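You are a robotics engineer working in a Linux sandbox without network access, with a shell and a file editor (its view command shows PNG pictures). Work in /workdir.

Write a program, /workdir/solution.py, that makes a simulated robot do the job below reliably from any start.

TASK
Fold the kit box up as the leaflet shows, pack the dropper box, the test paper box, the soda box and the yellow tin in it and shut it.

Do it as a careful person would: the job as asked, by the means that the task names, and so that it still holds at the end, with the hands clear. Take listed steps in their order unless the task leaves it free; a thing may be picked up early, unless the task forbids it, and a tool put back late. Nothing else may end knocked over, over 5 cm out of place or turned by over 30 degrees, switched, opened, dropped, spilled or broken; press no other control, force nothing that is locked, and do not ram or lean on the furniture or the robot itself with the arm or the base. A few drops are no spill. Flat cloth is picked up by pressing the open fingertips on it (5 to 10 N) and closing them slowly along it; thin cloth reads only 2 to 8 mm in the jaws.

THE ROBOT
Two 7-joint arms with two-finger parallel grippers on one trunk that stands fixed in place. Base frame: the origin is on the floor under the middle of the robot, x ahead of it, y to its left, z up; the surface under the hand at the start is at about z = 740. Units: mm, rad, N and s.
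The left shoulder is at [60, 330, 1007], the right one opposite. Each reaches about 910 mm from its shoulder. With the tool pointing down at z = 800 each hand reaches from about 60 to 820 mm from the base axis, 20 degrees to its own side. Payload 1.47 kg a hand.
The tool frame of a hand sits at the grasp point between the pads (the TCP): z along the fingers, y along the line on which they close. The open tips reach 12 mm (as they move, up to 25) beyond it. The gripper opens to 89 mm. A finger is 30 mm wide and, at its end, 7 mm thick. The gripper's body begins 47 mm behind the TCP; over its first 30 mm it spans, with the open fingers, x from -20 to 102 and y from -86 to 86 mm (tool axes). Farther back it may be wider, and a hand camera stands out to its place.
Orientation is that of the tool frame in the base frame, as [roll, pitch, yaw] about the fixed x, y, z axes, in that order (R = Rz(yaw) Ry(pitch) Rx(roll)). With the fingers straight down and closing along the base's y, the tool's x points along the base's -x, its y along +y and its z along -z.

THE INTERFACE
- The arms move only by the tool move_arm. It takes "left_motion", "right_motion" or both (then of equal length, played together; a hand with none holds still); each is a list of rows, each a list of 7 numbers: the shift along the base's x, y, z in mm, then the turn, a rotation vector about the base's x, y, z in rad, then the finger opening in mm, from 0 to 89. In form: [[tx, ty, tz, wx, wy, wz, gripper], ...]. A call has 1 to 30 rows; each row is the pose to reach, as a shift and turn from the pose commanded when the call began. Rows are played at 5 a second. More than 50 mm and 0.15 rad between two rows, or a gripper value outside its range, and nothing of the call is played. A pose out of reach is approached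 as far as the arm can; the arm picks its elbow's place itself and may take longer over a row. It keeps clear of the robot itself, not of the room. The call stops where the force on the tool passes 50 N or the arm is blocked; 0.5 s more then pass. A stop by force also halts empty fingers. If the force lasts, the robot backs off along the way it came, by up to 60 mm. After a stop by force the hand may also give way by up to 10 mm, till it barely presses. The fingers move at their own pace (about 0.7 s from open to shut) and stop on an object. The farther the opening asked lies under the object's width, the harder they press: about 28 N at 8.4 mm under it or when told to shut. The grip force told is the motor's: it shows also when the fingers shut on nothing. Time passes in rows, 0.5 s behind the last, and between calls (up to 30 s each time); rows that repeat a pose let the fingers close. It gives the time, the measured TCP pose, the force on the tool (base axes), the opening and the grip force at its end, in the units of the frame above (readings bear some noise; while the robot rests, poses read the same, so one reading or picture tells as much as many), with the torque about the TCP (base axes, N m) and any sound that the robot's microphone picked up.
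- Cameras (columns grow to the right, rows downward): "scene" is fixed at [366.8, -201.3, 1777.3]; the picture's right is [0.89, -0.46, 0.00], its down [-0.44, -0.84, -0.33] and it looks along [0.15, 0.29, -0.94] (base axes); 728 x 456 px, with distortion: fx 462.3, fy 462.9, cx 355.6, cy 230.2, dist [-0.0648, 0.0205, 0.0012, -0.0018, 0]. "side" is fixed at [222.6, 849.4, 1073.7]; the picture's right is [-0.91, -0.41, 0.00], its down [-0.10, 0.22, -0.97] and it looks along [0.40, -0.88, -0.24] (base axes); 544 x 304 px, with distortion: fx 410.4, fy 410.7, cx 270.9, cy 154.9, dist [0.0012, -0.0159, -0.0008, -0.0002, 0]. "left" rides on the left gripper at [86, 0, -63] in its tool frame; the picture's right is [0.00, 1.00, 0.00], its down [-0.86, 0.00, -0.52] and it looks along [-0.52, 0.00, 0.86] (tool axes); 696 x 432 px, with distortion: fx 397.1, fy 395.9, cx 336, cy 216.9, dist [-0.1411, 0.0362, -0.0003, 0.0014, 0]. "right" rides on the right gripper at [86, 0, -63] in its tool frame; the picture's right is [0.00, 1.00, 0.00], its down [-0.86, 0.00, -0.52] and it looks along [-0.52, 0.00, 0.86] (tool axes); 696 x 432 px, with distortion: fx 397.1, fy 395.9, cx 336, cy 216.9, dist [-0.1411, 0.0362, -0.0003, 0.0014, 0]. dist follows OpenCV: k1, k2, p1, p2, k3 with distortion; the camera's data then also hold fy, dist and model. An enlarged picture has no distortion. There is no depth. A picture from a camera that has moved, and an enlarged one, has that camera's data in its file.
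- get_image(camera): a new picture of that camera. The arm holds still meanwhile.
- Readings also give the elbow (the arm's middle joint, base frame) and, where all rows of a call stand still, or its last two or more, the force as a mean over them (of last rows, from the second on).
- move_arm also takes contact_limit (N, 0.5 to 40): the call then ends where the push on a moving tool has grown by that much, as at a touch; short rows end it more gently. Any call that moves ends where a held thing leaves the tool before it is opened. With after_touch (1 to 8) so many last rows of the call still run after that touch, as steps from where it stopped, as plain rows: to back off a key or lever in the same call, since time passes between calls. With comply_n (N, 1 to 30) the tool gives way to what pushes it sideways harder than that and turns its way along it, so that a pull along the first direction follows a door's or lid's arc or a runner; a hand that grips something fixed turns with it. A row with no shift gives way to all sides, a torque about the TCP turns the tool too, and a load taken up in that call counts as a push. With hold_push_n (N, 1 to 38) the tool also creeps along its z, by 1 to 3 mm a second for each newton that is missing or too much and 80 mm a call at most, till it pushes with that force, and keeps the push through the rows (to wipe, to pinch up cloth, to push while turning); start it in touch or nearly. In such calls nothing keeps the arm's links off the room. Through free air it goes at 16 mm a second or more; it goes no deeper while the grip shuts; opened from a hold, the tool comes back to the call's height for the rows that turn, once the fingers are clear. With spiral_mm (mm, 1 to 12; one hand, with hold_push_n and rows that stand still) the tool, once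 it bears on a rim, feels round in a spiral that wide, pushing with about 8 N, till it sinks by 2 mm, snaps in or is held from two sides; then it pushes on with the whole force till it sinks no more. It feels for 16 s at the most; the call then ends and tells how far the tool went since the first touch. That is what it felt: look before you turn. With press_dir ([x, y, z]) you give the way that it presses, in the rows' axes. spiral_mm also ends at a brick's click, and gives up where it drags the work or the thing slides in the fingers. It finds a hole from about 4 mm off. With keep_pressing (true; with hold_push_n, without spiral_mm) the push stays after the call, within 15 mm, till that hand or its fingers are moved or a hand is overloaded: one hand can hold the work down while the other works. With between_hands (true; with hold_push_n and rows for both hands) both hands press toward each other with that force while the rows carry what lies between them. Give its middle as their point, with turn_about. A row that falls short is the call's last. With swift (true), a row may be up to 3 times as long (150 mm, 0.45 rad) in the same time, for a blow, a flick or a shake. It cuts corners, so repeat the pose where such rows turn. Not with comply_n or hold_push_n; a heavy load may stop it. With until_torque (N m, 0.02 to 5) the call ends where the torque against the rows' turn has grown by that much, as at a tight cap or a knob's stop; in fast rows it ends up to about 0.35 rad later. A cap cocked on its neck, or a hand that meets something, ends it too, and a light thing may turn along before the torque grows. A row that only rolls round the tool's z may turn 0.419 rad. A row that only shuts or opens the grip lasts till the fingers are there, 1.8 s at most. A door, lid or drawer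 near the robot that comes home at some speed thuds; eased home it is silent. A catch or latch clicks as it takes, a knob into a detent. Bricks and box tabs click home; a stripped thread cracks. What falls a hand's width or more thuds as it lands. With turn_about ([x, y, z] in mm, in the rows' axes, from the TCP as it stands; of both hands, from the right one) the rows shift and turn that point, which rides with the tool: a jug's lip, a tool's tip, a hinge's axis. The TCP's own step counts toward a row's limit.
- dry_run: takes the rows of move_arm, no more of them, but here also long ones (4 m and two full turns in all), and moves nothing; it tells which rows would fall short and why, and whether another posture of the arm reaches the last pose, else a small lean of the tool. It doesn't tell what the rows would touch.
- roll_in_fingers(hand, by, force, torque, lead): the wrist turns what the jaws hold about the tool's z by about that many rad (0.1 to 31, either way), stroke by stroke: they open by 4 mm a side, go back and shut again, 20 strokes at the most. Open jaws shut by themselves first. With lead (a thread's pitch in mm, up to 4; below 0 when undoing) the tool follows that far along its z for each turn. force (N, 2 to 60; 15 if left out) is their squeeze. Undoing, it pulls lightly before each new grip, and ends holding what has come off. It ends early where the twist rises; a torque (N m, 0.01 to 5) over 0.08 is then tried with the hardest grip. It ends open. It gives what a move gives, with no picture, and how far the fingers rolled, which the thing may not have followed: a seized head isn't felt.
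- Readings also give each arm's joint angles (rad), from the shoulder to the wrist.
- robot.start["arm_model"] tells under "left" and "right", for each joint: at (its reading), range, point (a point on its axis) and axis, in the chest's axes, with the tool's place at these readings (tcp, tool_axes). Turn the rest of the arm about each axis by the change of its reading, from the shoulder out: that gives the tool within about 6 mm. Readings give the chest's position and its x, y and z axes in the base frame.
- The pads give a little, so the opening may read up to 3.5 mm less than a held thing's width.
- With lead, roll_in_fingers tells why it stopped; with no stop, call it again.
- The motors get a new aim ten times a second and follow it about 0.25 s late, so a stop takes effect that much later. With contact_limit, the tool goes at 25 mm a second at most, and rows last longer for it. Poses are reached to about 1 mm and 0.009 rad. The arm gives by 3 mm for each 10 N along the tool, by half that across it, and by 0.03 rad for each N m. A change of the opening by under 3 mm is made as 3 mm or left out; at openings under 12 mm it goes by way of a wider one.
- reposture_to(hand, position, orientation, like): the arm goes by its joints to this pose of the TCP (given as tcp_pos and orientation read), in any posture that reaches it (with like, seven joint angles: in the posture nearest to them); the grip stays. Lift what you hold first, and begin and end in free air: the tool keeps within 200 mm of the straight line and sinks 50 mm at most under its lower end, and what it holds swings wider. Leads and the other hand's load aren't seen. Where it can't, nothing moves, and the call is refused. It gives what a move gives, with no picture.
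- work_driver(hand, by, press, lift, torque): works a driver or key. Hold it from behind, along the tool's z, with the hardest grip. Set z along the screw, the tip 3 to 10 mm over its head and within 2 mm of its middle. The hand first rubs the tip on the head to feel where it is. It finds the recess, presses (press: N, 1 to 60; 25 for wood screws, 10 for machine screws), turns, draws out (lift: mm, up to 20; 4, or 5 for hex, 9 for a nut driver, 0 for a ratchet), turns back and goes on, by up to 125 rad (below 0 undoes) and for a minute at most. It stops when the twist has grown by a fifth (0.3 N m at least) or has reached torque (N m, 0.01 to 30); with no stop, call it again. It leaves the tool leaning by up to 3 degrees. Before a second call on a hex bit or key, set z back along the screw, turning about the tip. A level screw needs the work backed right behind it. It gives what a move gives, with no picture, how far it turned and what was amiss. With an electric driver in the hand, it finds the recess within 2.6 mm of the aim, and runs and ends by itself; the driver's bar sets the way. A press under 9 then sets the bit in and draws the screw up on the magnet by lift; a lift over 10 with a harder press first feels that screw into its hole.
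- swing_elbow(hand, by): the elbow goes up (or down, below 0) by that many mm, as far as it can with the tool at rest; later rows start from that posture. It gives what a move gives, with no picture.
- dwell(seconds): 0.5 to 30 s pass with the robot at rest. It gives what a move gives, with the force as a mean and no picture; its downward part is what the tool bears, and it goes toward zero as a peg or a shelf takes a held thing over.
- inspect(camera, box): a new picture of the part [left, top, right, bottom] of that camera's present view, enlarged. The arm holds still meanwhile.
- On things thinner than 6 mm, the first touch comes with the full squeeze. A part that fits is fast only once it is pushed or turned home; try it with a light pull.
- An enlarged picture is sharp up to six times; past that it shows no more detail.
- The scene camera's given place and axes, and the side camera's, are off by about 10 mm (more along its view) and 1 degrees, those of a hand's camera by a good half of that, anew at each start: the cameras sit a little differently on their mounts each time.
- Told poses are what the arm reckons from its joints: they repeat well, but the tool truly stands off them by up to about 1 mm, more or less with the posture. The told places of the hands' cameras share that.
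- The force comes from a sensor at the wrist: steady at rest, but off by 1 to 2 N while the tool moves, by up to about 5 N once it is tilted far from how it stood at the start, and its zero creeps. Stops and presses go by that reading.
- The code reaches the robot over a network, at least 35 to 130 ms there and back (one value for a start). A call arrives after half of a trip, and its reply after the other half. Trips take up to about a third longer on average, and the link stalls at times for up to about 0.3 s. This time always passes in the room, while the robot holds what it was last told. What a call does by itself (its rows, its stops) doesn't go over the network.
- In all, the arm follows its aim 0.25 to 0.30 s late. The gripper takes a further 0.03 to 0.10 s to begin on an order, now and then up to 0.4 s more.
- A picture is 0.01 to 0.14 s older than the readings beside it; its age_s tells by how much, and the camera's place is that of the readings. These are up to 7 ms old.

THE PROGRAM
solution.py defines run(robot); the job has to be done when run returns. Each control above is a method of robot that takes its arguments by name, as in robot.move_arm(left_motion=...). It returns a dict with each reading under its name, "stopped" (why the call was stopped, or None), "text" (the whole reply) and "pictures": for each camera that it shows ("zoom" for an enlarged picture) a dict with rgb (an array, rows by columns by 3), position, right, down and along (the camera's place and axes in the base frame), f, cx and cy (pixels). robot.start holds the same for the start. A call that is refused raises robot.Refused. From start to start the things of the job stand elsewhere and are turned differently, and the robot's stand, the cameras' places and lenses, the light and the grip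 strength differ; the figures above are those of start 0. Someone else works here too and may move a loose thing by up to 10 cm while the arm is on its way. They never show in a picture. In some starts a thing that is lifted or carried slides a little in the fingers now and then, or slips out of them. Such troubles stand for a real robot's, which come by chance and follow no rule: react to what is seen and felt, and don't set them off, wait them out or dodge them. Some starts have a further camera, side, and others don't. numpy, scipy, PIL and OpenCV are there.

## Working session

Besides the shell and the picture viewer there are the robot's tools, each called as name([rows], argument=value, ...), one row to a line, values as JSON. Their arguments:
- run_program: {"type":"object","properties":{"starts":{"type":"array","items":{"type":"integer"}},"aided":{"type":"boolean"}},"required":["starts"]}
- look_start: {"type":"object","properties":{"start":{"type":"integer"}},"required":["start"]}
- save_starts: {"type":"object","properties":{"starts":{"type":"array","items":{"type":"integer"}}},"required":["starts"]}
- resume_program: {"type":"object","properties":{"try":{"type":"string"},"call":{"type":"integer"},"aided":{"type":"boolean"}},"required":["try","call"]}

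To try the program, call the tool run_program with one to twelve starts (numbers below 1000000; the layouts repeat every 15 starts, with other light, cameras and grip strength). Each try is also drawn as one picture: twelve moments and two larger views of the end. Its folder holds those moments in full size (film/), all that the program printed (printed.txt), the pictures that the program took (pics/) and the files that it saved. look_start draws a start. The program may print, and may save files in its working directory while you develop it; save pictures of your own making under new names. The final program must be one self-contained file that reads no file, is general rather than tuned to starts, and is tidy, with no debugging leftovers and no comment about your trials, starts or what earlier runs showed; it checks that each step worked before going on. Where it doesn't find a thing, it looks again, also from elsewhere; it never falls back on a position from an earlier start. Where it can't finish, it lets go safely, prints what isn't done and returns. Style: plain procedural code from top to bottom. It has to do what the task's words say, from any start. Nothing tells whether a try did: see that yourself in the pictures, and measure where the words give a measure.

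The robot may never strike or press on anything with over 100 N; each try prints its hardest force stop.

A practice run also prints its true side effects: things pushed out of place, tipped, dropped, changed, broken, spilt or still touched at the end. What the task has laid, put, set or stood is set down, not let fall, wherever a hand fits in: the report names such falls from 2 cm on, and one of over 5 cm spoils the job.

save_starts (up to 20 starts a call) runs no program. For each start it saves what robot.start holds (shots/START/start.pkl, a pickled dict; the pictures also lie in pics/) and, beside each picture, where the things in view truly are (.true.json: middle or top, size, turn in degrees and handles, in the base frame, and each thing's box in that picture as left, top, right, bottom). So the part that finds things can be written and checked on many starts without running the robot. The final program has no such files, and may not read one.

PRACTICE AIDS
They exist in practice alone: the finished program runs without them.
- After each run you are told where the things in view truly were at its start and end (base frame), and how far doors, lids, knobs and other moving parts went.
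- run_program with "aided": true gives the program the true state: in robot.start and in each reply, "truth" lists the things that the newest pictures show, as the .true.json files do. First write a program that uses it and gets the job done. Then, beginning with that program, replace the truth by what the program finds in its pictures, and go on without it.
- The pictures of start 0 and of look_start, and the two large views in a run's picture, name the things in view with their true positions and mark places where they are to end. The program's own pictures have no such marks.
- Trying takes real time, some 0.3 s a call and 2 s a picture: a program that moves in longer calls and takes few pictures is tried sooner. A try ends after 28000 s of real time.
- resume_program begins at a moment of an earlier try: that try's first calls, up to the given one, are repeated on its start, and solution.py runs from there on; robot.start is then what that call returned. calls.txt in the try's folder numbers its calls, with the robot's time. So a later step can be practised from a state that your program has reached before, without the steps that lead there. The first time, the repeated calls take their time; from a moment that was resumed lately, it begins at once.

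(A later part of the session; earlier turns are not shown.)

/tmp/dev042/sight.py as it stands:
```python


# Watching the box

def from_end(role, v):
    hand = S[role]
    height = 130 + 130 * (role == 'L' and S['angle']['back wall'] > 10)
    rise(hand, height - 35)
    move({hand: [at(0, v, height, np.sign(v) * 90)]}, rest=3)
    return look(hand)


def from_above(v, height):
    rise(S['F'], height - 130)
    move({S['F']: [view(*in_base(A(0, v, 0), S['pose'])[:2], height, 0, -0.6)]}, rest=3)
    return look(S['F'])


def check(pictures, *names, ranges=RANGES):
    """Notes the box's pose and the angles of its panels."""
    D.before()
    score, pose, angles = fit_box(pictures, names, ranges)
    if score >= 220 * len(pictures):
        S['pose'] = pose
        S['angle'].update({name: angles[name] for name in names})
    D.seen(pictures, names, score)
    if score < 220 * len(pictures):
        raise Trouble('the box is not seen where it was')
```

```bash
cd /workdir/dev; cat core.py; cat plan.py
```

```text
"""Folds the kit box, packs the four items into it and shuts it.

The blank is slid to the table's near edge. One hand (F) works at the box's front wall, the other (L) at its lid;
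mostly one holds the card down while the other folds. All looking is done with the hands' cameras.
"""
import re
from itertools import product

import cv2
import numpy as np
from scipy.spatial.transform import Rotation

TABLE = 740.
SIDE = {'left': 1, 'right': -1}
AREA, CELL = (240, 960, -620, 620), 4.
DOWN = [0, 0, -1]
HIGH = 95
SURE, SEEN = 0.84, 0.5
CLEAR = 30

S = {}


class Trouble(Exception):
    """A step went wrong and may be tried again."""


class Unfinished(Exception):
    """The job can't go on."""


def A(*values):
    return np.array(values, float)


def unit(v):
    return np.asarray(v, float) / np.linalg.norm(v)


def cs(degrees):
    return A(np.cos(np.radians(degrees)), np.sin(np.radians(degrees)))


def signed(degrees):
    return (degrees + 180) % 360 - 180


def lifted(points, z):
    return np.concatenate([points, np.full(points.shape[:-1] + (1,), z)], -1)


def frame(pose):
    """The box's axes: u across it and away from the robot, v toward the lid, z up."""
    c, s = cs(pose[2])
    return A(A(c, s, 0) * S['mirror'], (-s, c, 0), (0, 0, 1))


def in_base(points, pose):
    return points @ frame(pose) + A(pose[0], pose[1], TABLE)


def in_box(points, pose):
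    return (points - A(pose[0], pose[1], TABLE)) @ frame(pose).T


def way(u, v, z=0):
    return A(u, v, z) @ frame(S['pose'])


# A hand's pose: x, y, z of the TCP; the heading of its camera's side; its lean along x and y; the opening.

def tip_length(opening):
    return np.sqrt(55 ** 2 - (opening / 2 - 9) ** 2) - 29.9


def lean_turn(lean):
    n = np.linalg.norm(lean)
    return Rotation.from_rotvec(A(-lean[1], lean[0], 0) * (np.arctan(n) / n if n > 1e-9 else 0)).as_matrix()


def axes(q):
    c, s = cs(q[3])
    return lean_turn(q[4:6]) @ A((c, s, 0), (s, -c, 0), (0, 0, -1))


def tips_at(x, y, height, heading, lean, opening):
    q = A(x, y, TABLE + height, heading, *lean, opening)
    q[:3] -= axes(q)[:, 2] * tip_length(opening)
    return q


def at(u, v, z, heading, lean=(0, 0), opening=0):
    """The pose with the fingertips at a place of the box; heading and lean are in the box's axes too."""
    d = way(*cs(heading))
    return tips_at(*in_base(A(u, v, z), S['pose'])[:2], z, np.degrees(np.arctan2(d[1], d[0])), way(*lean)[:2], opening)


def shifted(hand, shift, opening=None):
    q = S['aim'][hand].copy()
    q[:3] += shift
    q[6] = q[6] if opening is None else opening
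    return q


def measured(hand):
    turn = Rotation.from_euler('xyz', S['reply'][hand + '_orientation']).as_matrix()
    lean = turn[:2, 2] / turn[2, 2]
    x = lean_turn(lean).T @ turn[:, 0]
    aim = S['aim'][hand]
    return A(*S['reply'][hand + '_tcp_pos'], aim[3] + signed(np.degrees(np.arctan2(x[1], x[0])) - aim[3]), *lean, aim[6])


def rebase(hand):
    S['aim'][hand] = measured(hand)


def width(hand):
    return S['reply'][hand + '_gripper_width']


def tip(hand):
    q = measured(hand)
    return in_box(q[:3] + axes(q)[:, 2] * tip_length(width(hand)), S['pose'])


def force(hand):
    return frame(S['pose']) @ S['reply'][hand + '_wrist_force']


def note(reply):
    S['reply'] = reply
    S['clicks'] += ' '.join(re.findall('heard:.*', reply['text'])).count('click')


def wound(hand, heading):
    """A heading as the wrist reaches it."""
    centre = 180 + 158 * SIDE[hand]
    return centre + signed(heading - centre)


def move(paths, step=45., turn=8., rest=0, **options):
    """Takes one or both hands through poses; tells whether a touch ended it."""
    hands = list(paths)
    rows = [A(*[S['aim'][h] for h in hands])]
    for k in range(max(map(len, paths.values()))):
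        goal = A(*[paths[h][min(k, len(paths[h]) - 1)] for h in hands])
        for q, now, h in zip(goal, rows[-1], hands):
            if abs(q[3] - now[3]) > 1e-6:
                q[3] = wound(h, q[3])
        d = goal - rows[-1]
        turns = np.hypot(d[:, 3], np.degrees(np.linalg.norm(d[:, 4:6], axis=1)))
        count = max(1, *np.linalg.norm(d[:, :3], axis=1) / step, *turns / turn)
        rows += list(np.linspace(rows[-1], goal, int(np.ceil(count - 1e-6)) + 1)[1:])
    rows = A(*rows[1:], *[rows[-1]] * rest)
    for first in range(0, len(rows), 30):
        motion = {}
        for h, part in zip(hands, rows[first:first + 30].swapaxes(0, 1)):
            start = S['aim'][h]
            motion[h + '_motion'] = [np.r_[q[:3] - start[:3], Rotation.from_matrix(axes(q) @ axes(start).T).as_rotvec(),
                                           np.clip(q[6], 0, 89)].tolist() for q in part]
        note(S['robot'].move_arm(**motion, **options))
        stop = S['reply']['stopped']
        row = re.search(r'row (\d+)', stop or '')
        last = min(first + (int(row.group(1)) if row else 30), len(rows)) - 1
        S['aim'].update(zip(hands, rows[last].copy()))
        D.trace(paths, options)
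        gaps = {h: np.linalg.norm(measured(h)[:3] - S['aim'][h][:3]) - np.linalg.norm(force(h)) for h in hands}
        astray = [h for h in hands if stop or gaps[h] > 5 and 'hold_push_n' not in options]
        for h in astray:
            D.short(h, gaps[h], stop)
            rebase(h)
        if stop and 'changed by as much' in stop:
            return True
        if stop and ('held thing' not in stop or S['carrying']) or astray and max(gaps.values()) > 75:
            raise Trouble(stop or 'the arm falls short of its aim')
        if stop or astray and last + 1 < len(rows):
            return move(dict(zip(hands, rows[min(last + 1, len(rows) - 1):].swapaxes(0, 1))), step, turn, **options)
    return False


def wait(seconds):
    note(S['robot'].dwell(seconds=seconds))


def begin(robot):
    S.clear()
    S.update(robot=robot, reply=robot.start, aim={}, mirror=1, pose=np.zeros(3), clicks=0, misses=0, locked=False, swung=False,
             lost=False, carrying=None, holding=None, mount={hand: np.zeros(6) for hand in SIDE}, white={}, items={}, fallen={},
             nudges=dict.fromkeys(ITEMS, 0), angle=dict.fromkeys(PANELS, 0))
    for hand, side in SIDE.items():
        heading = 180 + side * (150 + np.degrees(robot.start[hand + '_joint angles'][6]))
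        S['aim'][hand] = A(0, 0, 0, heading, 0, 0, width(hand))
        rebase(hand)


# Taking stock

def view(x, y, height, heading, lean):
    """The pose with the hand's camera at a place."""
    q = A(x, y, TABLE + height, heading, *cs(heading) * lean, 89)
    q[:3] -= axes(q) @ A(86, 0, -63)
    return q


VIEWS = ((590, 190, 520, 0, -0.6), (570, 300, 380, 90, 0), (560, 330, 470, 30, -0.6), (640, 230, 340, 60, -0.6))


def overview(x, y, height, heading, lean):
    for hand in SIDE:
        rise(hand, 250)
    move({hand: [view(x, y * side, height, heading * side, lean)] for hand, side in SIDE.items()}, rest=3)
    return [look(hand) for hand in SIDE]


def spot_items(pictures, names, enough=SURE):
    """Notes the best sighting of each item in the present views, enlarging them while an item is unsure."""
    height, breadth = pictures[0]['soft'].shape[:2]
    parts = [A(i, j, i + 0.44, j + 0.44) * (breadth, height, breadth, height) for j in (0.28, 0, 0.56) for i in (0, 0.28, 0.56)]
    for part in [None] + parts:
        for picture in pictures:
            unsure = [name for name in names if S['items'].get(name, {'score': 0})['score'] < enough]
            if unsure and part is not None:
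                picture = look(picture['hand'], part)
            for name in unsure:
                S['items'][name] = best_of([sighting(picture, name, AREA, 1.2), S['items'].get(name, {'score': 0})])
    return all(S['items'][name]['score'] >= enough for name in names)


def search(name):
    S['items'].pop(name, None)
    for place in VIEWS:
        if spot_items(overview(*place), [name], 0.75):
            return
    if S['items'][name]['score'] < SEEN:
        raise Unfinished("the %s can't be seen" % name)


def survey():
    """Finds the blank and the items, learns how the cameras sit and charts the table."""
    if D.skip('survey', ()): return
    pictures = [prepare(S['robot'].start['pictures'][hand], hand) for hand in SIDE if hand in S['robot'].start['pictures']]
    for k, place in enumerate(VIEWS):
        pictures += overview(*place)
        if k == 0:
            for picture in pictures[-2:]:
                learn_white(picture)
        chart = wood_map(pictures[-2 * k - 2:])
        score, pose = rough_blank(chart)
        S['mirror'] = 1 if cs(pose[2])[0] > 0 else -1
        agree, S['pose'] = calibrate(pictures, pose) if score > 0.25 else (0, pose)
        D.say('survey', k, score, agree, S['mount']['left'], S['mount']['right'])
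        if spot_items(pictures[-2:], ITEMS) and k > 0 and agree > 0.8:
            break
    if agree <= 0.8:
        raise Unfinished("the kit box can't be seen")
    for name, item in S['items'].items():
        if item['score'] < SEEN:
            raise Unfinished("the %s can't be seen" % name)
    S['F'], S['L'] = ('right', 'left')[::S['mirror']]
    chart_table(wood_map(pictures[-2 * k - 2:]))


def take_stock():
    """Looks again where the flat blank and the items lie."""
    for place in VIEWS:
        pictures = overview(*place)
        for name in ITEMS:
            item = best_of([sighting(picture, name, AREA, 1.2) for picture in pictures])
            S['items'][name] = item if item['score'] >= SURE else S['items'][name]
        count, pose = fit_pose(pictures, rough_blank(wood_map(pictures))[1], PANELS, (14, 9, 5, 3))
        D.say('stock', count, pose, D.truth())
        if count > 200:
            S['pose'] = pose
            return
    raise Unfinished("the kit box can't be seen")


def distances(mask):
    """How far each cell of the chart lies from the mask; below zero inside it."""
    away, into = (cv2.distanceTransform(np.uint8(m), cv2.DIST_L2, 5) for m in (~mask, mask))
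    return np.minimum(away, 999) * CELL - np.minimum(into, 999) * CELL


def read(chart, points):
    cells = np.rint((points[..., :2] - (AREA[0], AREA[2])) / CELL).astype(int)
    return chart[np.clip(cells[..., 0], 0, chart.shape[0] - 1), np.clip(cells[..., 1], 0, chart.shape[1] - 1)]


def from_blank(*poses):
    cells = grid(AREA, CELL, 0)
    return distances(np.any([on_blank(in_box(cells, pose)) for pose in poses], 0))


def item_rim(item):
    return rim(footprint(item['size'], item['yaw']), 10)[0] + item['xy']


def from_items(names):
    cells = grid(AREA, CELL, 0)
    items = [S['items'][name] for name in names]
    return distances(np.any([within(footprint(item['size'], item['yaw']) + item['xy'], cells) for item in items], 0))


def chart_table(chart):
    """Notes the table's near edge, and the distances from its rim and from what stands on it or beside it."""
    cells = grid(AREA, CELL, 0)
    ours = (from_blank(S['pose']) < 10) | (from_items(ITEMS) < 25)
    wood = cv2.morphologyEx(np.uint8(chart < -0.5), cv2.MORPH_OPEN, np.ones((5, 5), np.uint8))
    labels = cv2.connectedComponents(wood | ours)[1] * wood
    wood = labels == np.bincount(labels.ravel())[1:].argmax() + 1
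    top = within(hull(cells[wood][:, :2]), cells)
    S['edge'] = np.median([cells[top[:, j], j, 0].min() for j in np.flatnonzero(wood.any(0))]) - CELL / 2
    other = cv2.morphologyEx(np.uint8((chart > 0) & ~ours), cv2.MORPH_OPEN, np.ones((5, 5), np.uint8)) > 0
    other = (other | ~top) & (cells[..., 0] > S['edge'] + 12)
    S['from other'], S['from rim'] = distances(other), distances(other | ~top)
    D.chart(chart)


def shoulder(hand):
    return A(60, 330 * SIDE[hand])


def work_place():
    """A pose for the blank in reach of both hands, with its near side and wing just over the table's edge."""
    yaw = S['pose'][2] + signed(90 - 90 * S['mirror'] - S['pose'][2])
    outline = lifted(np.vstack([points for points, _ in RIMS.values()]), 0.)
    best = (np.inf,)
    for aside in range(-64, 65, 8):
        pose = A(np.clip(590, S['edge'] + 78, S['edge'] + 92), (aside - 73) * S['mirror'], yaw)
        path = np.vstack([in_base(outline, p) for p in np.linspace(S['pose'], pose, 5)])[:, :2]
        stretch = max(np.linalg.norm(in_base(A(u, v, 0), pose)[:2] - shoulder(S[role]))
                      for role, u, v in (('F', 132, -35), ('L', 128, 176), ('F', 0, 130), ('L', 0, 0)))
        crowd = 55 - read(S['from other'], in_base(outline, pose)).min()
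        blocking = sum(np.linalg.norm(item_rim(item)[:, None] - path, axis=2).min() < CLEAR for item in S['items'].values())
        best = min(best, (20 * max(stretch - 690, 0) + 4 * max(crowd, 0) + 50 * blocking + 0.6 * abs(aside), *pose))
    return A(*best[1:])
```

```bash
cd /workdir/dev; cat sight.py; cat model.py; cat km2.py; cat dbg2.py; cat build.py
```

```text
# Watching the box

def slant():
    """How far the lid's front edge has risen about the foot of the back wall, in degrees."""
    return S['angle']['back wall'] + 0.77 * S['angle']['lid']


def from_end(role, v):
    hand = S[role]
    height = 130 + 130 * (role == 'L' and slant() > 10)
    rise(hand, height - 35)
    move({hand: [at(0, v, height, np.sign(v) * 90)]}, rest=3)
    return look(hand)


def from_above(v, height):
    rise(S['F'], height - 130)
    move({S['F']: [view(*in_base(A(0, v, 0), S['pose'])[:2], height, 0, -0.6)]}, rest=3)
    return look(S['F'])


def check(pictures, *names, ranges=RANGES):
    """Notes the box's pose and the angles of its panels."""
    D.before()
    score, pose, angles = fit_box(pictures, names, ranges)
    S['lost'] = score < 220 * len(pictures)
    if not S['lost']:
        S['pose'] = pose
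        S['angle'].update({name: angles[name] for name in names})
    D.seen(pictures, names, score)
    if S['lost']:
        raise Trouble('the box is not seen where it was')


def find_box():
    """Seeks the box all round its last place."""
    pictures, last, fits = overview(*VIEWS[0]), S['pose'], []
    for shift in product((-70, 0, 70), range(-90, 91, 30), (-14, 14)):
        S['pose'] = last + shift
        for step, count in ((10, 3), (3, 2)):
            score, S['pose'] = best_pose(pictures, 4, S['pose'], S['angle'], step, count)
        fits.append((score, S['pose']))
    S['pose'] = max(fits, key=lambda fit: fit[0])[1]
    try:
        check(pictures)
    finally:
        S['pose'] = last if S['lost'] else S['pose']


# The half-folded box in pictures

RANGES = {'front wall': range(0, 96, 4), 'wall top': range(0, 96, 6), 'back wall': range(0, 50, 4), 'lid': range(0, 50, 6)}
LOCKED = dict.fromkeys(['front wall', 'wall top', ('side', 1), ('side', -1), ('front ear', 1), ('front ear', -1)], 89.5)
FACES = {name: rim(panel[3]) for name, panel in PANELS.items()}


def placed(angles):
    """The turn and shift that take each panel from the flat blank to the box. The wall top's two creases count as alike."""
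    places = {None: (np.eye(3), np.zeros(3))}
    for name, (parent, hinge, d, _) in PANELS.items():
        turn, shift = places[parent]
        fold = cv2.Rodrigues(A(d[1], -d[0], 0) * np.radians(angles[parent if name == 'inner wall' else name]))[0]
        places[name] = turn @ fold, turn @ (hinge - fold @ hinge) + shift
    return places


def borne_by(names):
    """The named panels and all that hang on them."""
    names = list(names)
    for name, panel in PANELS.items():
        names += [name] * (panel[0] in names and name not in names)
    return names


def contour(eye, angles, names):
    """The rim points of the named panels' faces that can be seen from an eye, and the rim's way at each."""
    places, parts = placed(angles), []
    for name in names:
        (points, normals), (turn, shift) = FACES[name], places[name]
        facing = np.sign((eye - shift) @ turn[:, 2] - 1.5)
        parts.append((lifted(points, 1.5 + 1.5 * facing) @ turn.T + shift, normals @ turn.T[:2],
                      normals[:, ::-1] * (-facing, facing) @ turn.T[:2], np.full(len(points), list(PANELS).index(name))))
    points, normals, tangents, owner = (np.concatenate(part) for part in zip(*parts))
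    clear = np.ones(len(points), bool)
    for k, name in enumerate(PANELS):
        turn, shift = places[name]
        start, ray = (eye - shift) @ turn, (points + 2 * normals - eye) @ turn
        reach = (1.5 - start[2]) / (ray[:, 2] + 1e-9)
        near = clear & (reach > 0) & (reach < 1.04) & (owner != k)
        clear[near] = ~within(PANELS[name][3], start + ray[near] * reach[near, None], 1.5)
    return points[clear], tangents[clear]


def edge_map(picture, blur):
    """Which way the picture turns toward the card's colour, strong and faint edges alike; nothing on the fingers."""
    colour = tint(picture['soft'])
    card = cv2.GaussianBlur(np.float32(0.3 * np.log(picture['soft'][..., 1] + 12) - colour.real + colour.imag), (0, 0), blur)
    slope = np.dstack(np.gradient(card)[::-1])
    slope /= cv2.dilate(np.linalg.norm(slope, axis=2), np.ones((4 * blur + 1,) * 2))[..., None] + 0.04 / blur
    for s in (1, -1):
        corners = A(*[(x, s * (picture['opening'] / 2 + y), tip_length(picture['opening']) + z) for x in (17, -17)
                      for y, z in ((-2, 2), (8, 2), (14, -27), (-2, -60), (34, -60))])
        cv2.fillConvexPoly(slope, np.int32(hull(project(picture, from_tool(picture, corners)))), 0)
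    return slope


def agreement(pictures, blur, poses, angles, names=PANELS):
    """For each of some near poses, how many pixels of the named panels' rims run along edges in the pictures."""
    total = np.zeros(len(poses))
    for picture in pictures:
        if blur not in picture:
            picture[blur] = edge_map(picture, blur)
        points, tangents = contour(in_box(camera(picture)[0], np.mean(poses, 0)), angles, names)
        if len(points):
            pixels, ahead = (project(picture, A(*[in_base(p, pose) for pose in poses])) for p in (points, points + 4 * tangents))
            found = cv2.remap(picture[blur], np.float32(np.clip(pixels, -9, 9999)), None, cv2.INTER_LINEAR)
            along = np.clip(ahead - pixels, -20, 20) * S['mirror']
            total += (found[..., 0] * along[..., 1] - found[..., 1] * along[..., 0]).sum(1)
    return total


def best_pose(pictures, blur, pose, angles, step, count):
    """The score of the best pose on a grid round a pose, and that pose. Poses near the last known one are preferred."""
    steps = np.stack(np.meshgrid(*[np.arange(-count, count + 1)] * 3), -1).reshape(-1, 3)
    poses = pose + steps * A(step, step, step / 2.5)
    scores = agreement(pictures, blur, poses, angles) - 3 * np.linalg.norm((poses - S['pose']) * (1, 1, 2.5), axis=1)
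    return scores.max(), poses[scores.argmax()]


def best_angles(pictures, blur, pose, angles, ranges):
    """The angles with the best of the given values for some panels. Values near the expected ones are preferred."""
    def score(trial):
        change = sum(abs(trial[name] - S['angle'][name]) for name in ranges)
        return agreement(pictures, blur, [pose], trial, borne_by(ranges))[0] - 0.4 * change
    return max(({**angles, **dict(zip(ranges, values))} for values in product(*ranges.values())), key=score)


def fit_angles(pictures, names, pose, ranges):
    """Seeks the named panels' angles anew, trims those of the other raised panels and then the pose."""
    ranges = {name: [S['angle'][name], *ranges.get(name, range(-8, 130, 2))] for name in names}
    angles = best_angles(pictures, 4 if set(names) & set(RANGES) else 2, pose, S['angle'], ranges) if names else S['angle']
    loose = [name for name in PANELS if angles[name] > 10 and name not in names and not (S['locked'] and name in LOCKED)]
    for blur, trimmed in ((2, [*names, *loose]), (1, names), (1, names)):
        for name in trimmed:
            step = blur / (2 if name in ('back wall', 'lid') else 1)
            angles = best_angles(pictures, blur, pose, angles, {name: angles[name] + step * np.arange(-5, 6)})
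        score, pose = best_pose(pictures, blur, pose, angles, 0.4 * blur, 2)
    return score, pose, angles


def fit_box(pictures, names, ranges):
    pose = best_pose(pictures, 2, best_pose(pictures, 4, S['pose'], S['angle'], 3, 5)[1], S['angle'], 1, 3)[1]
    starts = [pose] + [S['pose']] * bool(np.linalg.norm(pose - S['pose']) > 3)
    return max((fit_angles(pictures, names, start, ranges) for start in starts), key=lambda fit: fit[0])
"""kinematic mock of the whole job: km2.py [STAND x] [WOUND] runs..."""
from km import *
import km
class DD(Quiet):
    n=0
    def skip(s,what,details): S['what']=what; return what=='survey'
G['D']=DD()
def whole(run,quiet=False):
    setup(run,2); S.update(locked=False,fallen={},swung=False); rb=S['robot']; S['hold_w']=0
    def check(pictures,*names,**k):
        for n in names:
            if S['angle'][n]>=80 and n not in('back wall','lid'): S['angle'][n]=90
        if 'wall top' in names and S['angle']['front wall']>85: S['clicks']=2
    G['check']=check; G['take_stock']=lambda:G['overview'](*VIEWS[0]); G['survey']=lambda:None; G['begin']=lambda r:None
    def feel(hand,depth,limit=2.5): G['move']({hand:[shifted(hand,A(0,0,-0.6*depth))]},step=3); return True
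    G['feel_down']=feel
    if 'drag0' not in G: G['drag0']=G['drag']; G['width0']=G['width']; G['lid0']=G['lid_angle']
    def drag(goal): G['drag0'](goal); S['pose']=goal+(3,0,0)
    G['drag']=drag
    G['width']=lambda h: max(G['width0'](h),3) if not S['carrying'] else S['carrying']['width']
    G['likeness']=lambda p,b: 0.9*(b==92)
    if 'put0' not in G: G['put0']=G['put']
    def put(*a): G['put0'](*a); S['hold_w']=0
    G['put']=put
    out=[]; G['print']=lambda *a: out.append(a)
    G['run'](rb)
    print(run,'goal',S['goal'].round(),'top',{h:round(float(v),1) for h,v in rb.top.items()},'margins',rb.low.round(1),'stalls',rb.stalls,'resets',rb.resets,'turn %.3f'%rb.turn,out[:3] if len(out)>1 or 'Not' in out[0][0] else '',flush=True)
if __name__=='__main__':
    G['TWISTED']=float(sys.argv[2])
    for run in sys.argv[3:]: whole(run)


# ---------------- development aids ----------------
import time, pickle, zlib, base64, builtins
def print(*a,loud=True):
    with open('log.txt','a') as f: builtins.print(*a,file=f)
    if loud or OPT.get('v',1)>0: builtins.print(*a)
np.set_printoptions(precision=1, suppress=True, linewidth=200)
SHORT={'right side':'sR','left side':'sL','right front ear':'fR','left front ear':'fL','right back ear':'bR','left back ear':'bL','front wall':'FW','wall top':'WT','inner wall':'IW','back wall':'BW','lid':'LID','lid flap':'FL','right lid wing':'wR','left lid wing':'wL'}
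def true_name(n):
    if isinstance(n,str): return 'kit box '+{'flap':'lid flap'}.get(n,n)
    return 'kit box %s %s'%('right' if n[1]*S['mirror']>0 else 'left',{'wing':'lid wing'}.get(n[0],n[0]))
def brief(n): return n[:7] if isinstance(n,str) else n[0][:7]+'-+'[n[1]>0]
class Proxy:
    def __init__(s,r): s.r=r; s.start=r.start; s.Refused=r.Refused
    def __getattr__(s,k):
        def f(**kw):
            r=getattr(s.r,k)(**kw); D.n+=1; D.note(r); return r
        return f
class D:
    n=0; T={}; when={}; data=[]; said=set(); stepno=0; lifts=[]; last={}; errs=[]
    def note(r):
        for t in (r.get('truth') or []): D.T[t['name']]=t; D.when[t['name']]=D.n
        for l in re.findall('heard:.*',r.get('text') or ''): print('   #%d'%D.n,l[:80],loud='click' not in l)
    def start():
        S['robot']=Proxy(S['robot']); D.note(S['robot'].start); D.aided='truth' in S['robot'].start or bool(OPT.get('aided'))
        if OPT.get('state'):
            st=pickle.loads(zlib.decompress(base64.b64decode(OPT['state']))); D.until=st.pop('stepno'); D.n=st.pop('n'); D.T=st.pop('T'); S.update(st); S['fallen']=dict.fromkeys(S.get('fallen',()),1); S.setdefault('swung',False); S.setdefault('misses',0); S.setdefault('nudges',dict.fromkeys(ITEMS,0)); S.setdefault('locked',D.until>10)
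        else: D.until=0; S['cams']=[c for c in ('scene','side') if c in S['robot'].start['pictures']]
    def skip(what,details):
        D.stepno+=1
        if D.stepno<D.until: return True
        if D.stepno>OPT.get('stop',99): raise Unfinished('stopped for practice')
        st={k:v for k,v in S.items() if k not in('robot','reply')}; st['reply']={k:v for k,v in S['reply'].items() if k!='pictures'}
        pickle.dump(dict(st,stepno=D.stepno,n=D.n,T=D.T),open('state_%d.pkl'%D.stepno,'wb'))
        print('== %d #%d t=%.0f'%(D.stepno,D.n,S['reply']['time']),what,*[d for d in details[:1] if d is not None and str(d) not in what],loud=False)
        D.what=what
    def say(*a):
        print('  ',*[round(float(x),2) if isinstance(x,(float,np.floating)) else np.array(x) if isinstance(x,tuple) else x for x in a],loud=False)
    def trace(paths,options):
        r=S['reply']
        if S['holding']:
            f=np.linalg.norm(force(S[HOLDS[S['holding']][0]]))
            if f>36 or OPT.get('holder'): D.say('#%d holder'%D.n,force(S[HOLDS[S['holding']][0]]),tip(S[HOLDS[S['holding']][0]]))
        if r['stopped'] and 'changed by as much' not in r['stopped']: 
            print('   #%d stopped:'%D.n,r['stopped'][:90],*['%s%s F%s'%(h[0],tip(h),force(h)) for h in SIDE])
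            if 'held thing' not in r['stopped']: D.snap('stop%d'%D.n)
        if not r['stopped'] and 'hold_push_n' not in options:
            for h in paths:
                e=np.linalg.norm(measured(h)[:3]-S['aim'][h][:3])
                D.errs.append((D.n,h,e,np.linalg.norm(force(h)),measured(h)[:3]-S['aim'][h][:3]))
    def short(h,gap,stop):
        if not stop and gap>12: D.say('#%d SHORT'%D.n,h,gap,force(h),np.array(S['reply'][h+'_joint angles']))
    def pair(pictures): pickle.dump(dict(pictures=[{k:v for k,v in p.items() if k!='soft'} for p in pictures],pose=S['pose'],mount=S['mount'],mirror=S['mirror']),open('pair%d.pkl'%D.n,'wb'))
    def snap(name,X=None,size=330):
        X=in_base(A(0,20,50),S['pose']) if X is None else X
        for c in S['cams']:
            P=S['robot'].get_image(camera=c)['pictures'][c]; H,W=P['rgb'].shape[:2]
            d=X-P['position']; z=d@P['along']; u=P['f']*(d@P['right'])/z+P['cx']; v=P['f']*(d@P['down'])/z+P['cy']
            hh=min(size/2*P['f']/z,H/2); ww=hh*W/H; u=np.clip(u,ww,W-ww); v=np.clip(v,hh,H-hh)
            Z=S['robot'].inspect(camera=c,box=[int(b) for b in (u-ww,v-hh,u+ww,v+hh)])['pictures']['zoom']
            cv2.imwrite('%s_%s.png'%(name,c),np.asarray(Z['rgb'])[...,::-1])
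    def route(level,stops):
        if S['carrying']: D.say('route %.0f'%level,*[in_box(A(*s[:2],TABLE),S['pose'])[:2].round() for s in stops])
    dropped=set(); rng=None
    def drop(hand,heading,opening,grip,floor):
        if not OPT.get('drop') or not floor or grip['name'] in D.dropped or len(D.dropped)>=OPT['drop']: return
        if D.rng is None: D.rng=np.random.default_rng(int(abs(S['robot'].start['left_tcp_pos'][0])*10))
        if len(D.dropped)+(4-list(SLOTS).index(grip['name']))>OPT['drop'] and D.rng.random()<0.3: return
        D.dropped.add(grip['name']); r=D.rng
        u,v=(r.uniform(35,108),r.uniform(-45,55)) if r.random()<0.7 else (r.uniform(-30,60),r.uniform(-110,20))
        travel(hand,in_base(A(u,v,0),S['pose'])[:2],72,heading+r.uniform(-35,35),opening,grip['pitch'])
        name=grip['name']; c=S['carrying']; S['carrying']=None
        move({hand:[shifted(hand,0,grip['width']+14)]},rest=4); move({hand:[shifted(hand,A(0,0,30))]},rest=1); move({hand:[shifted(hand,0,opening)]},rest=3); S['carrying']=c
        D.fresh(); t=D.T.get(name); print('   DROP',name,round(u),round(v),'->',in_box(A(*t['centre']),S['pose']) if t else '')
        raise Trouble('dropped for practice')
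    def failed(e):
        import traceback
        if not isinstance(e,(Unfinished,Trouble)): print(traceback.format_exc())
    def quit(): return OPT.get('quit')
    def chart(chart):
        cv2.imwrite('chart.png',np.uint8(np.dstack([chart*100+128,np.clip(S['from other']*3,0,255),np.clip(S['from rim']*3,0,255)])[::-1,::-1]))
    def item(name,item,hand,heading):
        t=D.T.get(name); e=''
        if t and 'xy' in item: e='err %s %.0f'%(item['xy']-t['centre'][:2],signed(2*(item['yaw']-t['yaw']))/2)
        D.say('see',name,hand,round(heading),item['score'],item.get('xy'),e)
    def fresh():
        if not D.aided: return
        for c in S['cams']: S['robot'].get_image(camera=c)
    def angles(age=3): return {n:D.T[true_name(n)]['now'] for n in PANELS if n!='floor' and true_name(n) in D.T and D.when.get(true_name(n),-99)>=D.n-age}
    def truth():
        T={k:t for k,t in D.T.items() if D.when.get(k,-99)>=D.n-3}
        if 'kit box' not in T: return None
        a=lambda n: abs(T.get('kit box '+n,{}).get('now',9))
        loc={'right side':(81.5,0),'left side':(-81.5,0),'front wall':(0,-86.6),'back wall':(0,86.5)}
        if a('back wall')<3:
            loc['lid']=(0,134.8)
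            if a('lid')<3: loc.update({'lid flap':(0,297.4),'left lid wing':(-77,216.2),'right lid wing':(77,216.2)})
        if a('front wall')<3: loc['wall top']=(0,-134.8)
        P=[(0,0)]; Q=[T['kit box']['centre'][:2]]
        for n,p in loc.items():
            if 'kit box '+n in T: P.append(p); Q.append(T['kit box '+n]['pivot'][:2])
        P=np.array(P)@[1,1j]; Q=np.array(Q)@[1,1j]
        z=np.sum((Q-Q.mean())*np.conj(P-P.mean()))+4000*np.exp(1j*np.radians(T['kit box']['yaw'])); z/=abs(z); o=Q.mean()-z*P.mean()
        return A(o.real,o.imag,S['pose'][2]+signed(np.degrees(np.angle(z))-S['pose'][2]))
    def changes():
        a=D.angles(); out=' '.join('%s=%d'%(brief(n),v) for n,v in a.items() if abs(v-D.last.get(n,0))>2); D.last.update({n:v for n,v in a.items() if abs(v-D.last.get(n,0))>2}); return out
    def before(): D.was=S['pose'].copy(),dict(S['angle']); D.t0=time.process_time()
    def seen(pictures,names,score):
        t=time.process_time()-D.t0; D.fresh(); pose=D.truth(); a=D.angles(); strip=lambda p:{k:v for k,v in p.items() if k not in('soft',1,2,4,8)}
        D.data.append(dict(n=D.n,what=D.what,picture=strip(pictures[0]),more=[strip(p) for p in pictures[1:]],role=pictures[0]['hand'][0],names=names,true=pose,angles=a,pose=D.was[0],guess=D.was[1],mount=S['mount'],white=S['white'],mirror=S['mirror'],holding=S['holding'],locked=S['locked']))
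        m=dict(a); m.pop('wall top',0); m.pop('inner wall',0)
        if 'wall top' in a and 'inner wall' in a: m['wall top']=(a['wall top']+a['inner wall'])/2
        D.say('#%d'%D.n,S['pose'],'sc%d %.0fs'%(score,t),*['%s=%.0f'%(brief(n),S['angle'][n]) for n in names],*(['| err',S['pose']-pose,D.changes()] if pose is not None else []))
        if pose is not None and (abs((S['pose']-pose)*(1,1,2.5)).max()>4 or any(abs(S['angle'][n]-m[n])>14 for n in names if n in m)):
            print('   #%d MISREAD'%D.n,S['pose']-pose,*['%s=%.0f/%.0f'%(brief(n),S['angle'][n],m.get(n,-99)) for n in names])
            if OPT.get('cheat'): S['pose']=pose; S['angle'].update(m)
    def show(tag):
        if D.aided: D.fresh(); D.say('#%d'%D.n,tag,D.truth(),D.changes())
    def log(tag,*hs):
        D.say(tag,*['%s%s F%s w%.1f'%(h[0],tip(h),force(h),width(h)) for h in hs])
    def lift(a,table,place,f):
        D.lifts.append('%s'%place)
        if a==48: D.say('lift %.1f'%table,*D.lifts,f); D.lifts=[]
    def end():
        D.show('end'); pickle.dump(D.data,open('looks.pkl','wb')); pickle.dump(D.errs,open('errs.pkl','wb'))
"""build.py [final] [cheat] [v=N] [stop=N] [resume=RUN:STEP]"""
import sys,re,glob,pickle,zlib,base64
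parts='core see blank model items plan pick sight fold shut'.split()
src=''.join(open('/workdir/dev/%s.py'%n).read() for n in parts)
opt={}
for a in sys.argv[1:]:
    k,_,v=a.partition('='); opt[k]=int(v) if v.lstrip('-').isdigit() else v or True
if opt.get('final'):
    src=''.join(l for l in src.splitlines(True) if not re.match(r'\s*(if )?D\.',l))
    assert not re.search(r'\bD\.',src)
else:
    if 'resume' in opt:
        run,step=opt['resume'].split(':'); f=glob.glob('/workdir/runs/%s*/state_%s.pkl'%(run,step))[0]; raw=open(f,'rb').read()
        src=src.replace('    begin(robot)\n','    S.update(robot=robot)\n')
        print(f,'call',pickle.loads(raw)['n']); opt['state']=base64.b64encode(zlib.compress(raw)).decode()
    src+=open('/workdir/dev/dbg2.py').read()+'OPT=%r\n'%opt
compile(src,'solution.py','exec'); open('/workdir/solution.py','w').write(src); print(len(src.splitlines()),'lines')
```

```bash
cd /workdir; cp dev/final046.py solution.py; ls v; ls runs/00* | head -60; find runs -iname "*leaf*" | head; cd dev; timeout 550 python3 km4.py 045_start62 2>&1 | grep -v "^ *stall" | cut -c1-260 | tail -40
```

```text
m.png
m2.png
out.png
rect.png
scenes0.png
scenes1.png
top.png
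runs/002_start2:
calls.txt
film
film.png
pics
printed.txt
solution.py

runs/003_start4:
blank.json
blank.png
blank1.json
blank1.png
blank2.json
blank2.png
calls.txt
film
film.png
g_0.json
g_0.png
g_0s.json
g_0s.png
g_0z.json
g_0z.png
g_45.json
g_45.png
g_89.json
g_89.png
g_side.json
g_side.png
pics
printed.txt
solution.py

runs/004_start4:
a.json
a.png
b.json
b.png
calls.txt
film
film.png
pics
printed.txt
solution.py

runs/005_start4:
a.json
a.png
a0.json
a0.png
b.json
b.png
calls.txt
film
film.png
pics
printed.txt
solution.py

flap: the arm falls short of its aim
flap: the arm falls short of its aim
Unfinished('flap did not work')
045_start62 505 -73 stalls 13 resets 0 turn 0.144 ['handle:', 'back:', 'far:j4=0.02', 'near:j4=0.02', 'flap:j4=0.02']
far: the arm falls short of its aim
far: the arm falls short of its aim
far: the arm falls short of its aim
Unfinished('far did not work')
near: the arm falls short of its aim
near: the arm falls short of its aim
near: the arm falls short of its aim
Unfinished('near did not work')
flap: the arm falls short of its aim
flap: the arm falls short of its aim
flap: the arm falls short of its aim
Unfinished('flap did not work')
045_start62 550 -9 stalls 11 resets 0 turn 0.144 ['handle:', 'back:', 'far:j4=0.03', 'near:j4=0.07', 'flap:j4=0.07']
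far: the arm falls short of its aim
far: the arm falls short of its aim
far: the arm falls short of its aim
Unfinished('far did not work')
near: the arm falls short of its aim
near: the arm falls short of its aim
near: the arm falls short of its aim
Unfinished('near did not work')
flap: the arm falls short of its aim
flap: the arm falls short of its aim
flap: the arm falls short of its aim
Unfinished('flap did not work')
045_start62 550 -120 stalls 11 resets 0 turn 0.144 ['handle:', 'back:', 'far:j4=0.01', 'near:j4=0.03', 'flap:j4=0.03']
far: the arm falls short of its aim
far: the arm falls short of its aim
far: the arm falls short of its aim
Unfinished('far did not work')
045_start62 595 -50 stalls 3 resets 0 turn 0.144 ['handle:', 'back:', 'far:', 'near:', 'flap:']
far: the arm falls short of its aim
far: the arm falls short of its aim
far: the arm falls short of its aim
Unfinished('far did not work')
045_start62 595 -90 stalls 3 resets 0 turn 0.144 ['handle:', 'back:', 'far:j4=0.32', 'near:', 'flap:']
```

```bash
cd /workdir/dev; cat km.py; sed -n 1,80p pick.py
```

```text
"""kinematic mock of the packing step"""
from ov import *
import kin
class Refused(Exception): pass
class R:
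    Refused=Refused
    def __init__(s):
        s.r=dict(S['reply']); s.q={h:np.array(s.r[h+'_joint angles']) for h in SIDE}; s.cmd={h:(S['aim'][h][:3].copy(),axes(S['aim'][h])) for h in SIDE}; s.top={h:0 for h in SIDE}; s.stalls=0; s.resets=0
    def tell(s,h,g=None):
        p,Rm,_,_=kin.fk(h,s.q[h]); s.r[h+'_tcp_pos']=p; s.r[h+'_orientation']=Rotation.from_matrix(Rm).as_euler('xyz'); s.r[h+'_joint angles']=s.q[h].copy(); s.r[h+'_wrist_force']=np.zeros(3)
        if g is not None: s.r[h+'_gripper_width']=g if not S.get('hold_w') else max(g,S['hold_w'])
    def move_arm(s,**k):
        s.r=dict(s.r,stopped=None,text='')
        for h in SIDE:
            if h+'_motion' in k:
                m=np.array(k[h+'_motion']); assert len(m)<=30 and np.isfinite(m).all()
                d=np.diff(np.vstack([np.zeros(7),m]),axis=0); rr=Rotation.from_rotvec(np.vstack([np.zeros(3),m[:,3:6]])); tn=(rr[1:]*rr[:-1].inv()).magnitude().max()
                s.turn=max(getattr(s,'turn',0),tn,np.linalg.norm(d[:,3:6],axis=1).max()*0)
                if np.linalg.norm(d[:,:3],axis=1).max()>50.001 or tn>0.15: print('REFUSED',d[:,:3].max(),tn); raise Refused('row')
                p0,R0=s.cmd[h]
                for row in m:
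                    p,Rm=p0+row[:3],Rotation.from_rotvec(row[3:6]).as_matrix()@R0
                    s.q[h],e,er=kin.ik(h,s.q[h],p,Rm,it=25); s.cmd[h]=(p,Rm); s.top[h]=max(s.top[h],s.q[h][0]); s.low=np.minimum(getattr(s,'low',9),np.minimum(kin.AM[h]['range'][:,1]-s.q[h],s.q[h]-kin.AM[h]['range'][:,0]))
                    if e>3 or er>0.03:
                        s.cmd[h]=kin.fk(h,s.q[h])[:2]; s.stalls+=1; print('   stall',S.get('what'),h,round(e),p.round(),s.q[h].round(1)); break
                s.tell(h,m[-1,6])
        return s.r
    def reposture_to(s,hand,position,orientation,like):
        Rm=Rotation.from_euler('xyz',orientation).as_matrix(); q,e,er=kin.ik(hand,like,np.array(position),Rm,it=100); assert e<2
        s.q[hand]=q; s.cmd[hand]=(np.array(position),Rm); s.r=dict(s.r,stopped=None,text=''); s.tell(hand); s.resets+=1; return s.r
    def dwell(s,**k): return s.r
    def get_image(s,camera): return {'pictures':{camera:dict(rgb=np.zeros((8,8,3)))}}
def setup(run,step):
    st=pickle.load(open('/workdir/runs/%s/state_%d.pkl'%(run,step),'rb')); S.update(st); S.setdefault('fallen',set()); S.setdefault('misses',0); S.setdefault('lost',False); S['locked']=step>10
    S['robot']=R(); G['check']=lambda *a,**k:None
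    def sight(picture,name,area,cell):
        i=dict(S['items'][name],score=0.95); S['hold_w']=0
        return i if area[0]<i['xy'][0]<area[1] and area[2]<i['xy'][1]<area[3] else {'score':0}
    G['sighting']=sight
    if 'take0' not in G: G['take0']=G['take']
    def take(name):
        S['hold_w']=S['items'][name]['size'][1]; return G['take0'](name)
    G['take']=take
J=lambda: ' '.join('%s%s'%(h[0],S['robot'].q[h][:3].round(1)) for h in SIDE)
if __name__=='__main__':
    for run in sys.argv[1:]:
        setup(run,15); print(run,J())
        try: G['persist']('packing',G['pack'],rounds=6)
        except Exception as e: print('  ',repr(e))
        print('   end',J(),'top',{h:round(v,1) for h,v in S['robot'].top.items()},'stalls',S['robot'].stalls,'resets',S['robot'].resets)
        try: st=pickle.load(open('/workdir/runs/%s/state_16.pkl'%run,'rb')); print('   real',*['%s%s'%(h[0],np.round(st['reply'][h+'_joint angles'][:3],1)) for h in SIDE])
        except: pass


# Handling the items

TWISTED = 0.6


def overreach(hand, xy, height, lean):
    """How far a place lies beyond the arm's reach, as a shift toward the shoulder."""
    back = shoulder(hand) - xy
    return unit(back) * max(np.linalg.norm(back) - np.sqrt(726 ** 2 - height ** 2) + 14 - 230 * lean @ unit(back), 0)


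def rise(hand, height):
    up = height - tip(hand)[2]
    if up > 5:
        q = S['aim'][hand]
        move({hand: [shifted(hand, A(0, 0, min(up, 50))), shifted(hand, A(*overreach(hand, q[:2], height, q[4:6]), up))]})


def reaching(hand, xy, height, heading, opening, pitch=0):
    """An upright pose over a place, leaning toward the shoulder as far as it takes to get there."""
    lean = cs(heading) * pitch
    return tips_at(*xy, height, heading, lean + overreach(hand, xy, height, lean) / 230, opening)


def raised_rims(height=10):
    """The points on the rims of the box's panels that stand over a height, in the base frame."""
    places = placed(S['angle'])
    points = np.vstack([lifted(FACES[name][0], 1.5) @ places[name][0].T + places[name][1] for name in PANELS])
    return in_base(points[points[:, 2] > height], S['pose'])


def headroom(path, opening, margin):
    """How high the fingertips have to stay for the hand to clear the box along rows of x, y and heading."""
    points, (c, s) = raised_rims(), cs(path[:, 2:])
    dx, dy = points[:, 0] - path[:, :1], points[:, 1] - path[:, 1:2]
    x, y, z = dx * c + dy * s, abs(dy * c - dx * s), points[:, 2] - TABLE + margin + 0 * dx
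    jaw = opening / 2
    parts = [(-15, 15, jaw + 7, 0), (-15, 15, jaw + 14, 20), (-20, 20, jaw + 42, 45), (0, 102, 20, 62), (-52, 37, 50, 100)]
    if S['carrying']:
        parts.append((-35, 35, jaw, -S['carrying']['low']))
    return max((z - level)[(x > back - margin) & (x < front + margin) & (y < half + margin)].max(initial=0)
               for back, front, half, level in parts)


def travel(hand, xy, height, heading, opening, pitch=0):
    """Goes to a place, over everything on the way. A load is kept low, and goes round the raised lid where there is room."""
    start, heading = S['aim'][hand][[0, 1, 3]], wound(hand, heading)
    breadth = max(opening, width(hand))
    detours = [[(u, v, 0) for v in vs] for u in (125, 150, 175) for vs in ((55,), (350, 55))]
    best = (np.inf,)
    for corners in [[]] + detours * bool(S['carrying'] and S['locked']):
        stops = [A(*place, heading) for place in [in_base(A(*corner), S['pose'])[:2] for corner in corners] + [xy]]
        path = np.vstack([np.linspace(a, b, 20) for a, b in zip([start] + stops, stops)])
        level = max(headroom(path, breadth, 18), height)
        room = np.minimum(read(S['from other'], path) - 30, read(S['from other'], path[:, :2] + 102 * cs(path[:, 2]).T) + 30)
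        cost = level + 0.05 * np.linalg.norm(np.diff(path[:, :2], axis=0), axis=1).sum() + 5 * max(min(room[0], 0) - room.min(), 0)
        best = min(best, (cost, level, stops), key=lambda route: route[0])
    _, level, stops = best
    D.route(level, stops)
    rise(hand, level)
    level = max(level, min(tip(hand)[2], 240))
    poses = [(stop[:2], level) for stop in stops] + [(xy, max(height, headroom(stops[-1][None], breadth, 8)))]
    move({hand: [reaching(hand, place, z, heading, opening, pitch) for place, z in poses]}, step=36, rest=2)


def twist(hand):
    """How far the shoulder has wound toward its stop, as it does when the hand turns near it."""
    joints = S['reply'][hand + '_joint angles']
    return joints[0] - joints[1]


def stand_by(hand):
    """Takes a hand out of the way and brings its elbow back on top."""
    place = A(540, 420 * SIDE[hand])
    if np.linalg.norm(S['aim'][hand][:2] - place) > 60 or tip(hand)[2] < 230:
        travel(hand, place, 250, 60 * SIDE[hand], 89)
    if twist(hand) > TWISTED:
        D.say('twisted', hand, np.array(S['reply'][hand + '_joint angles']))
```

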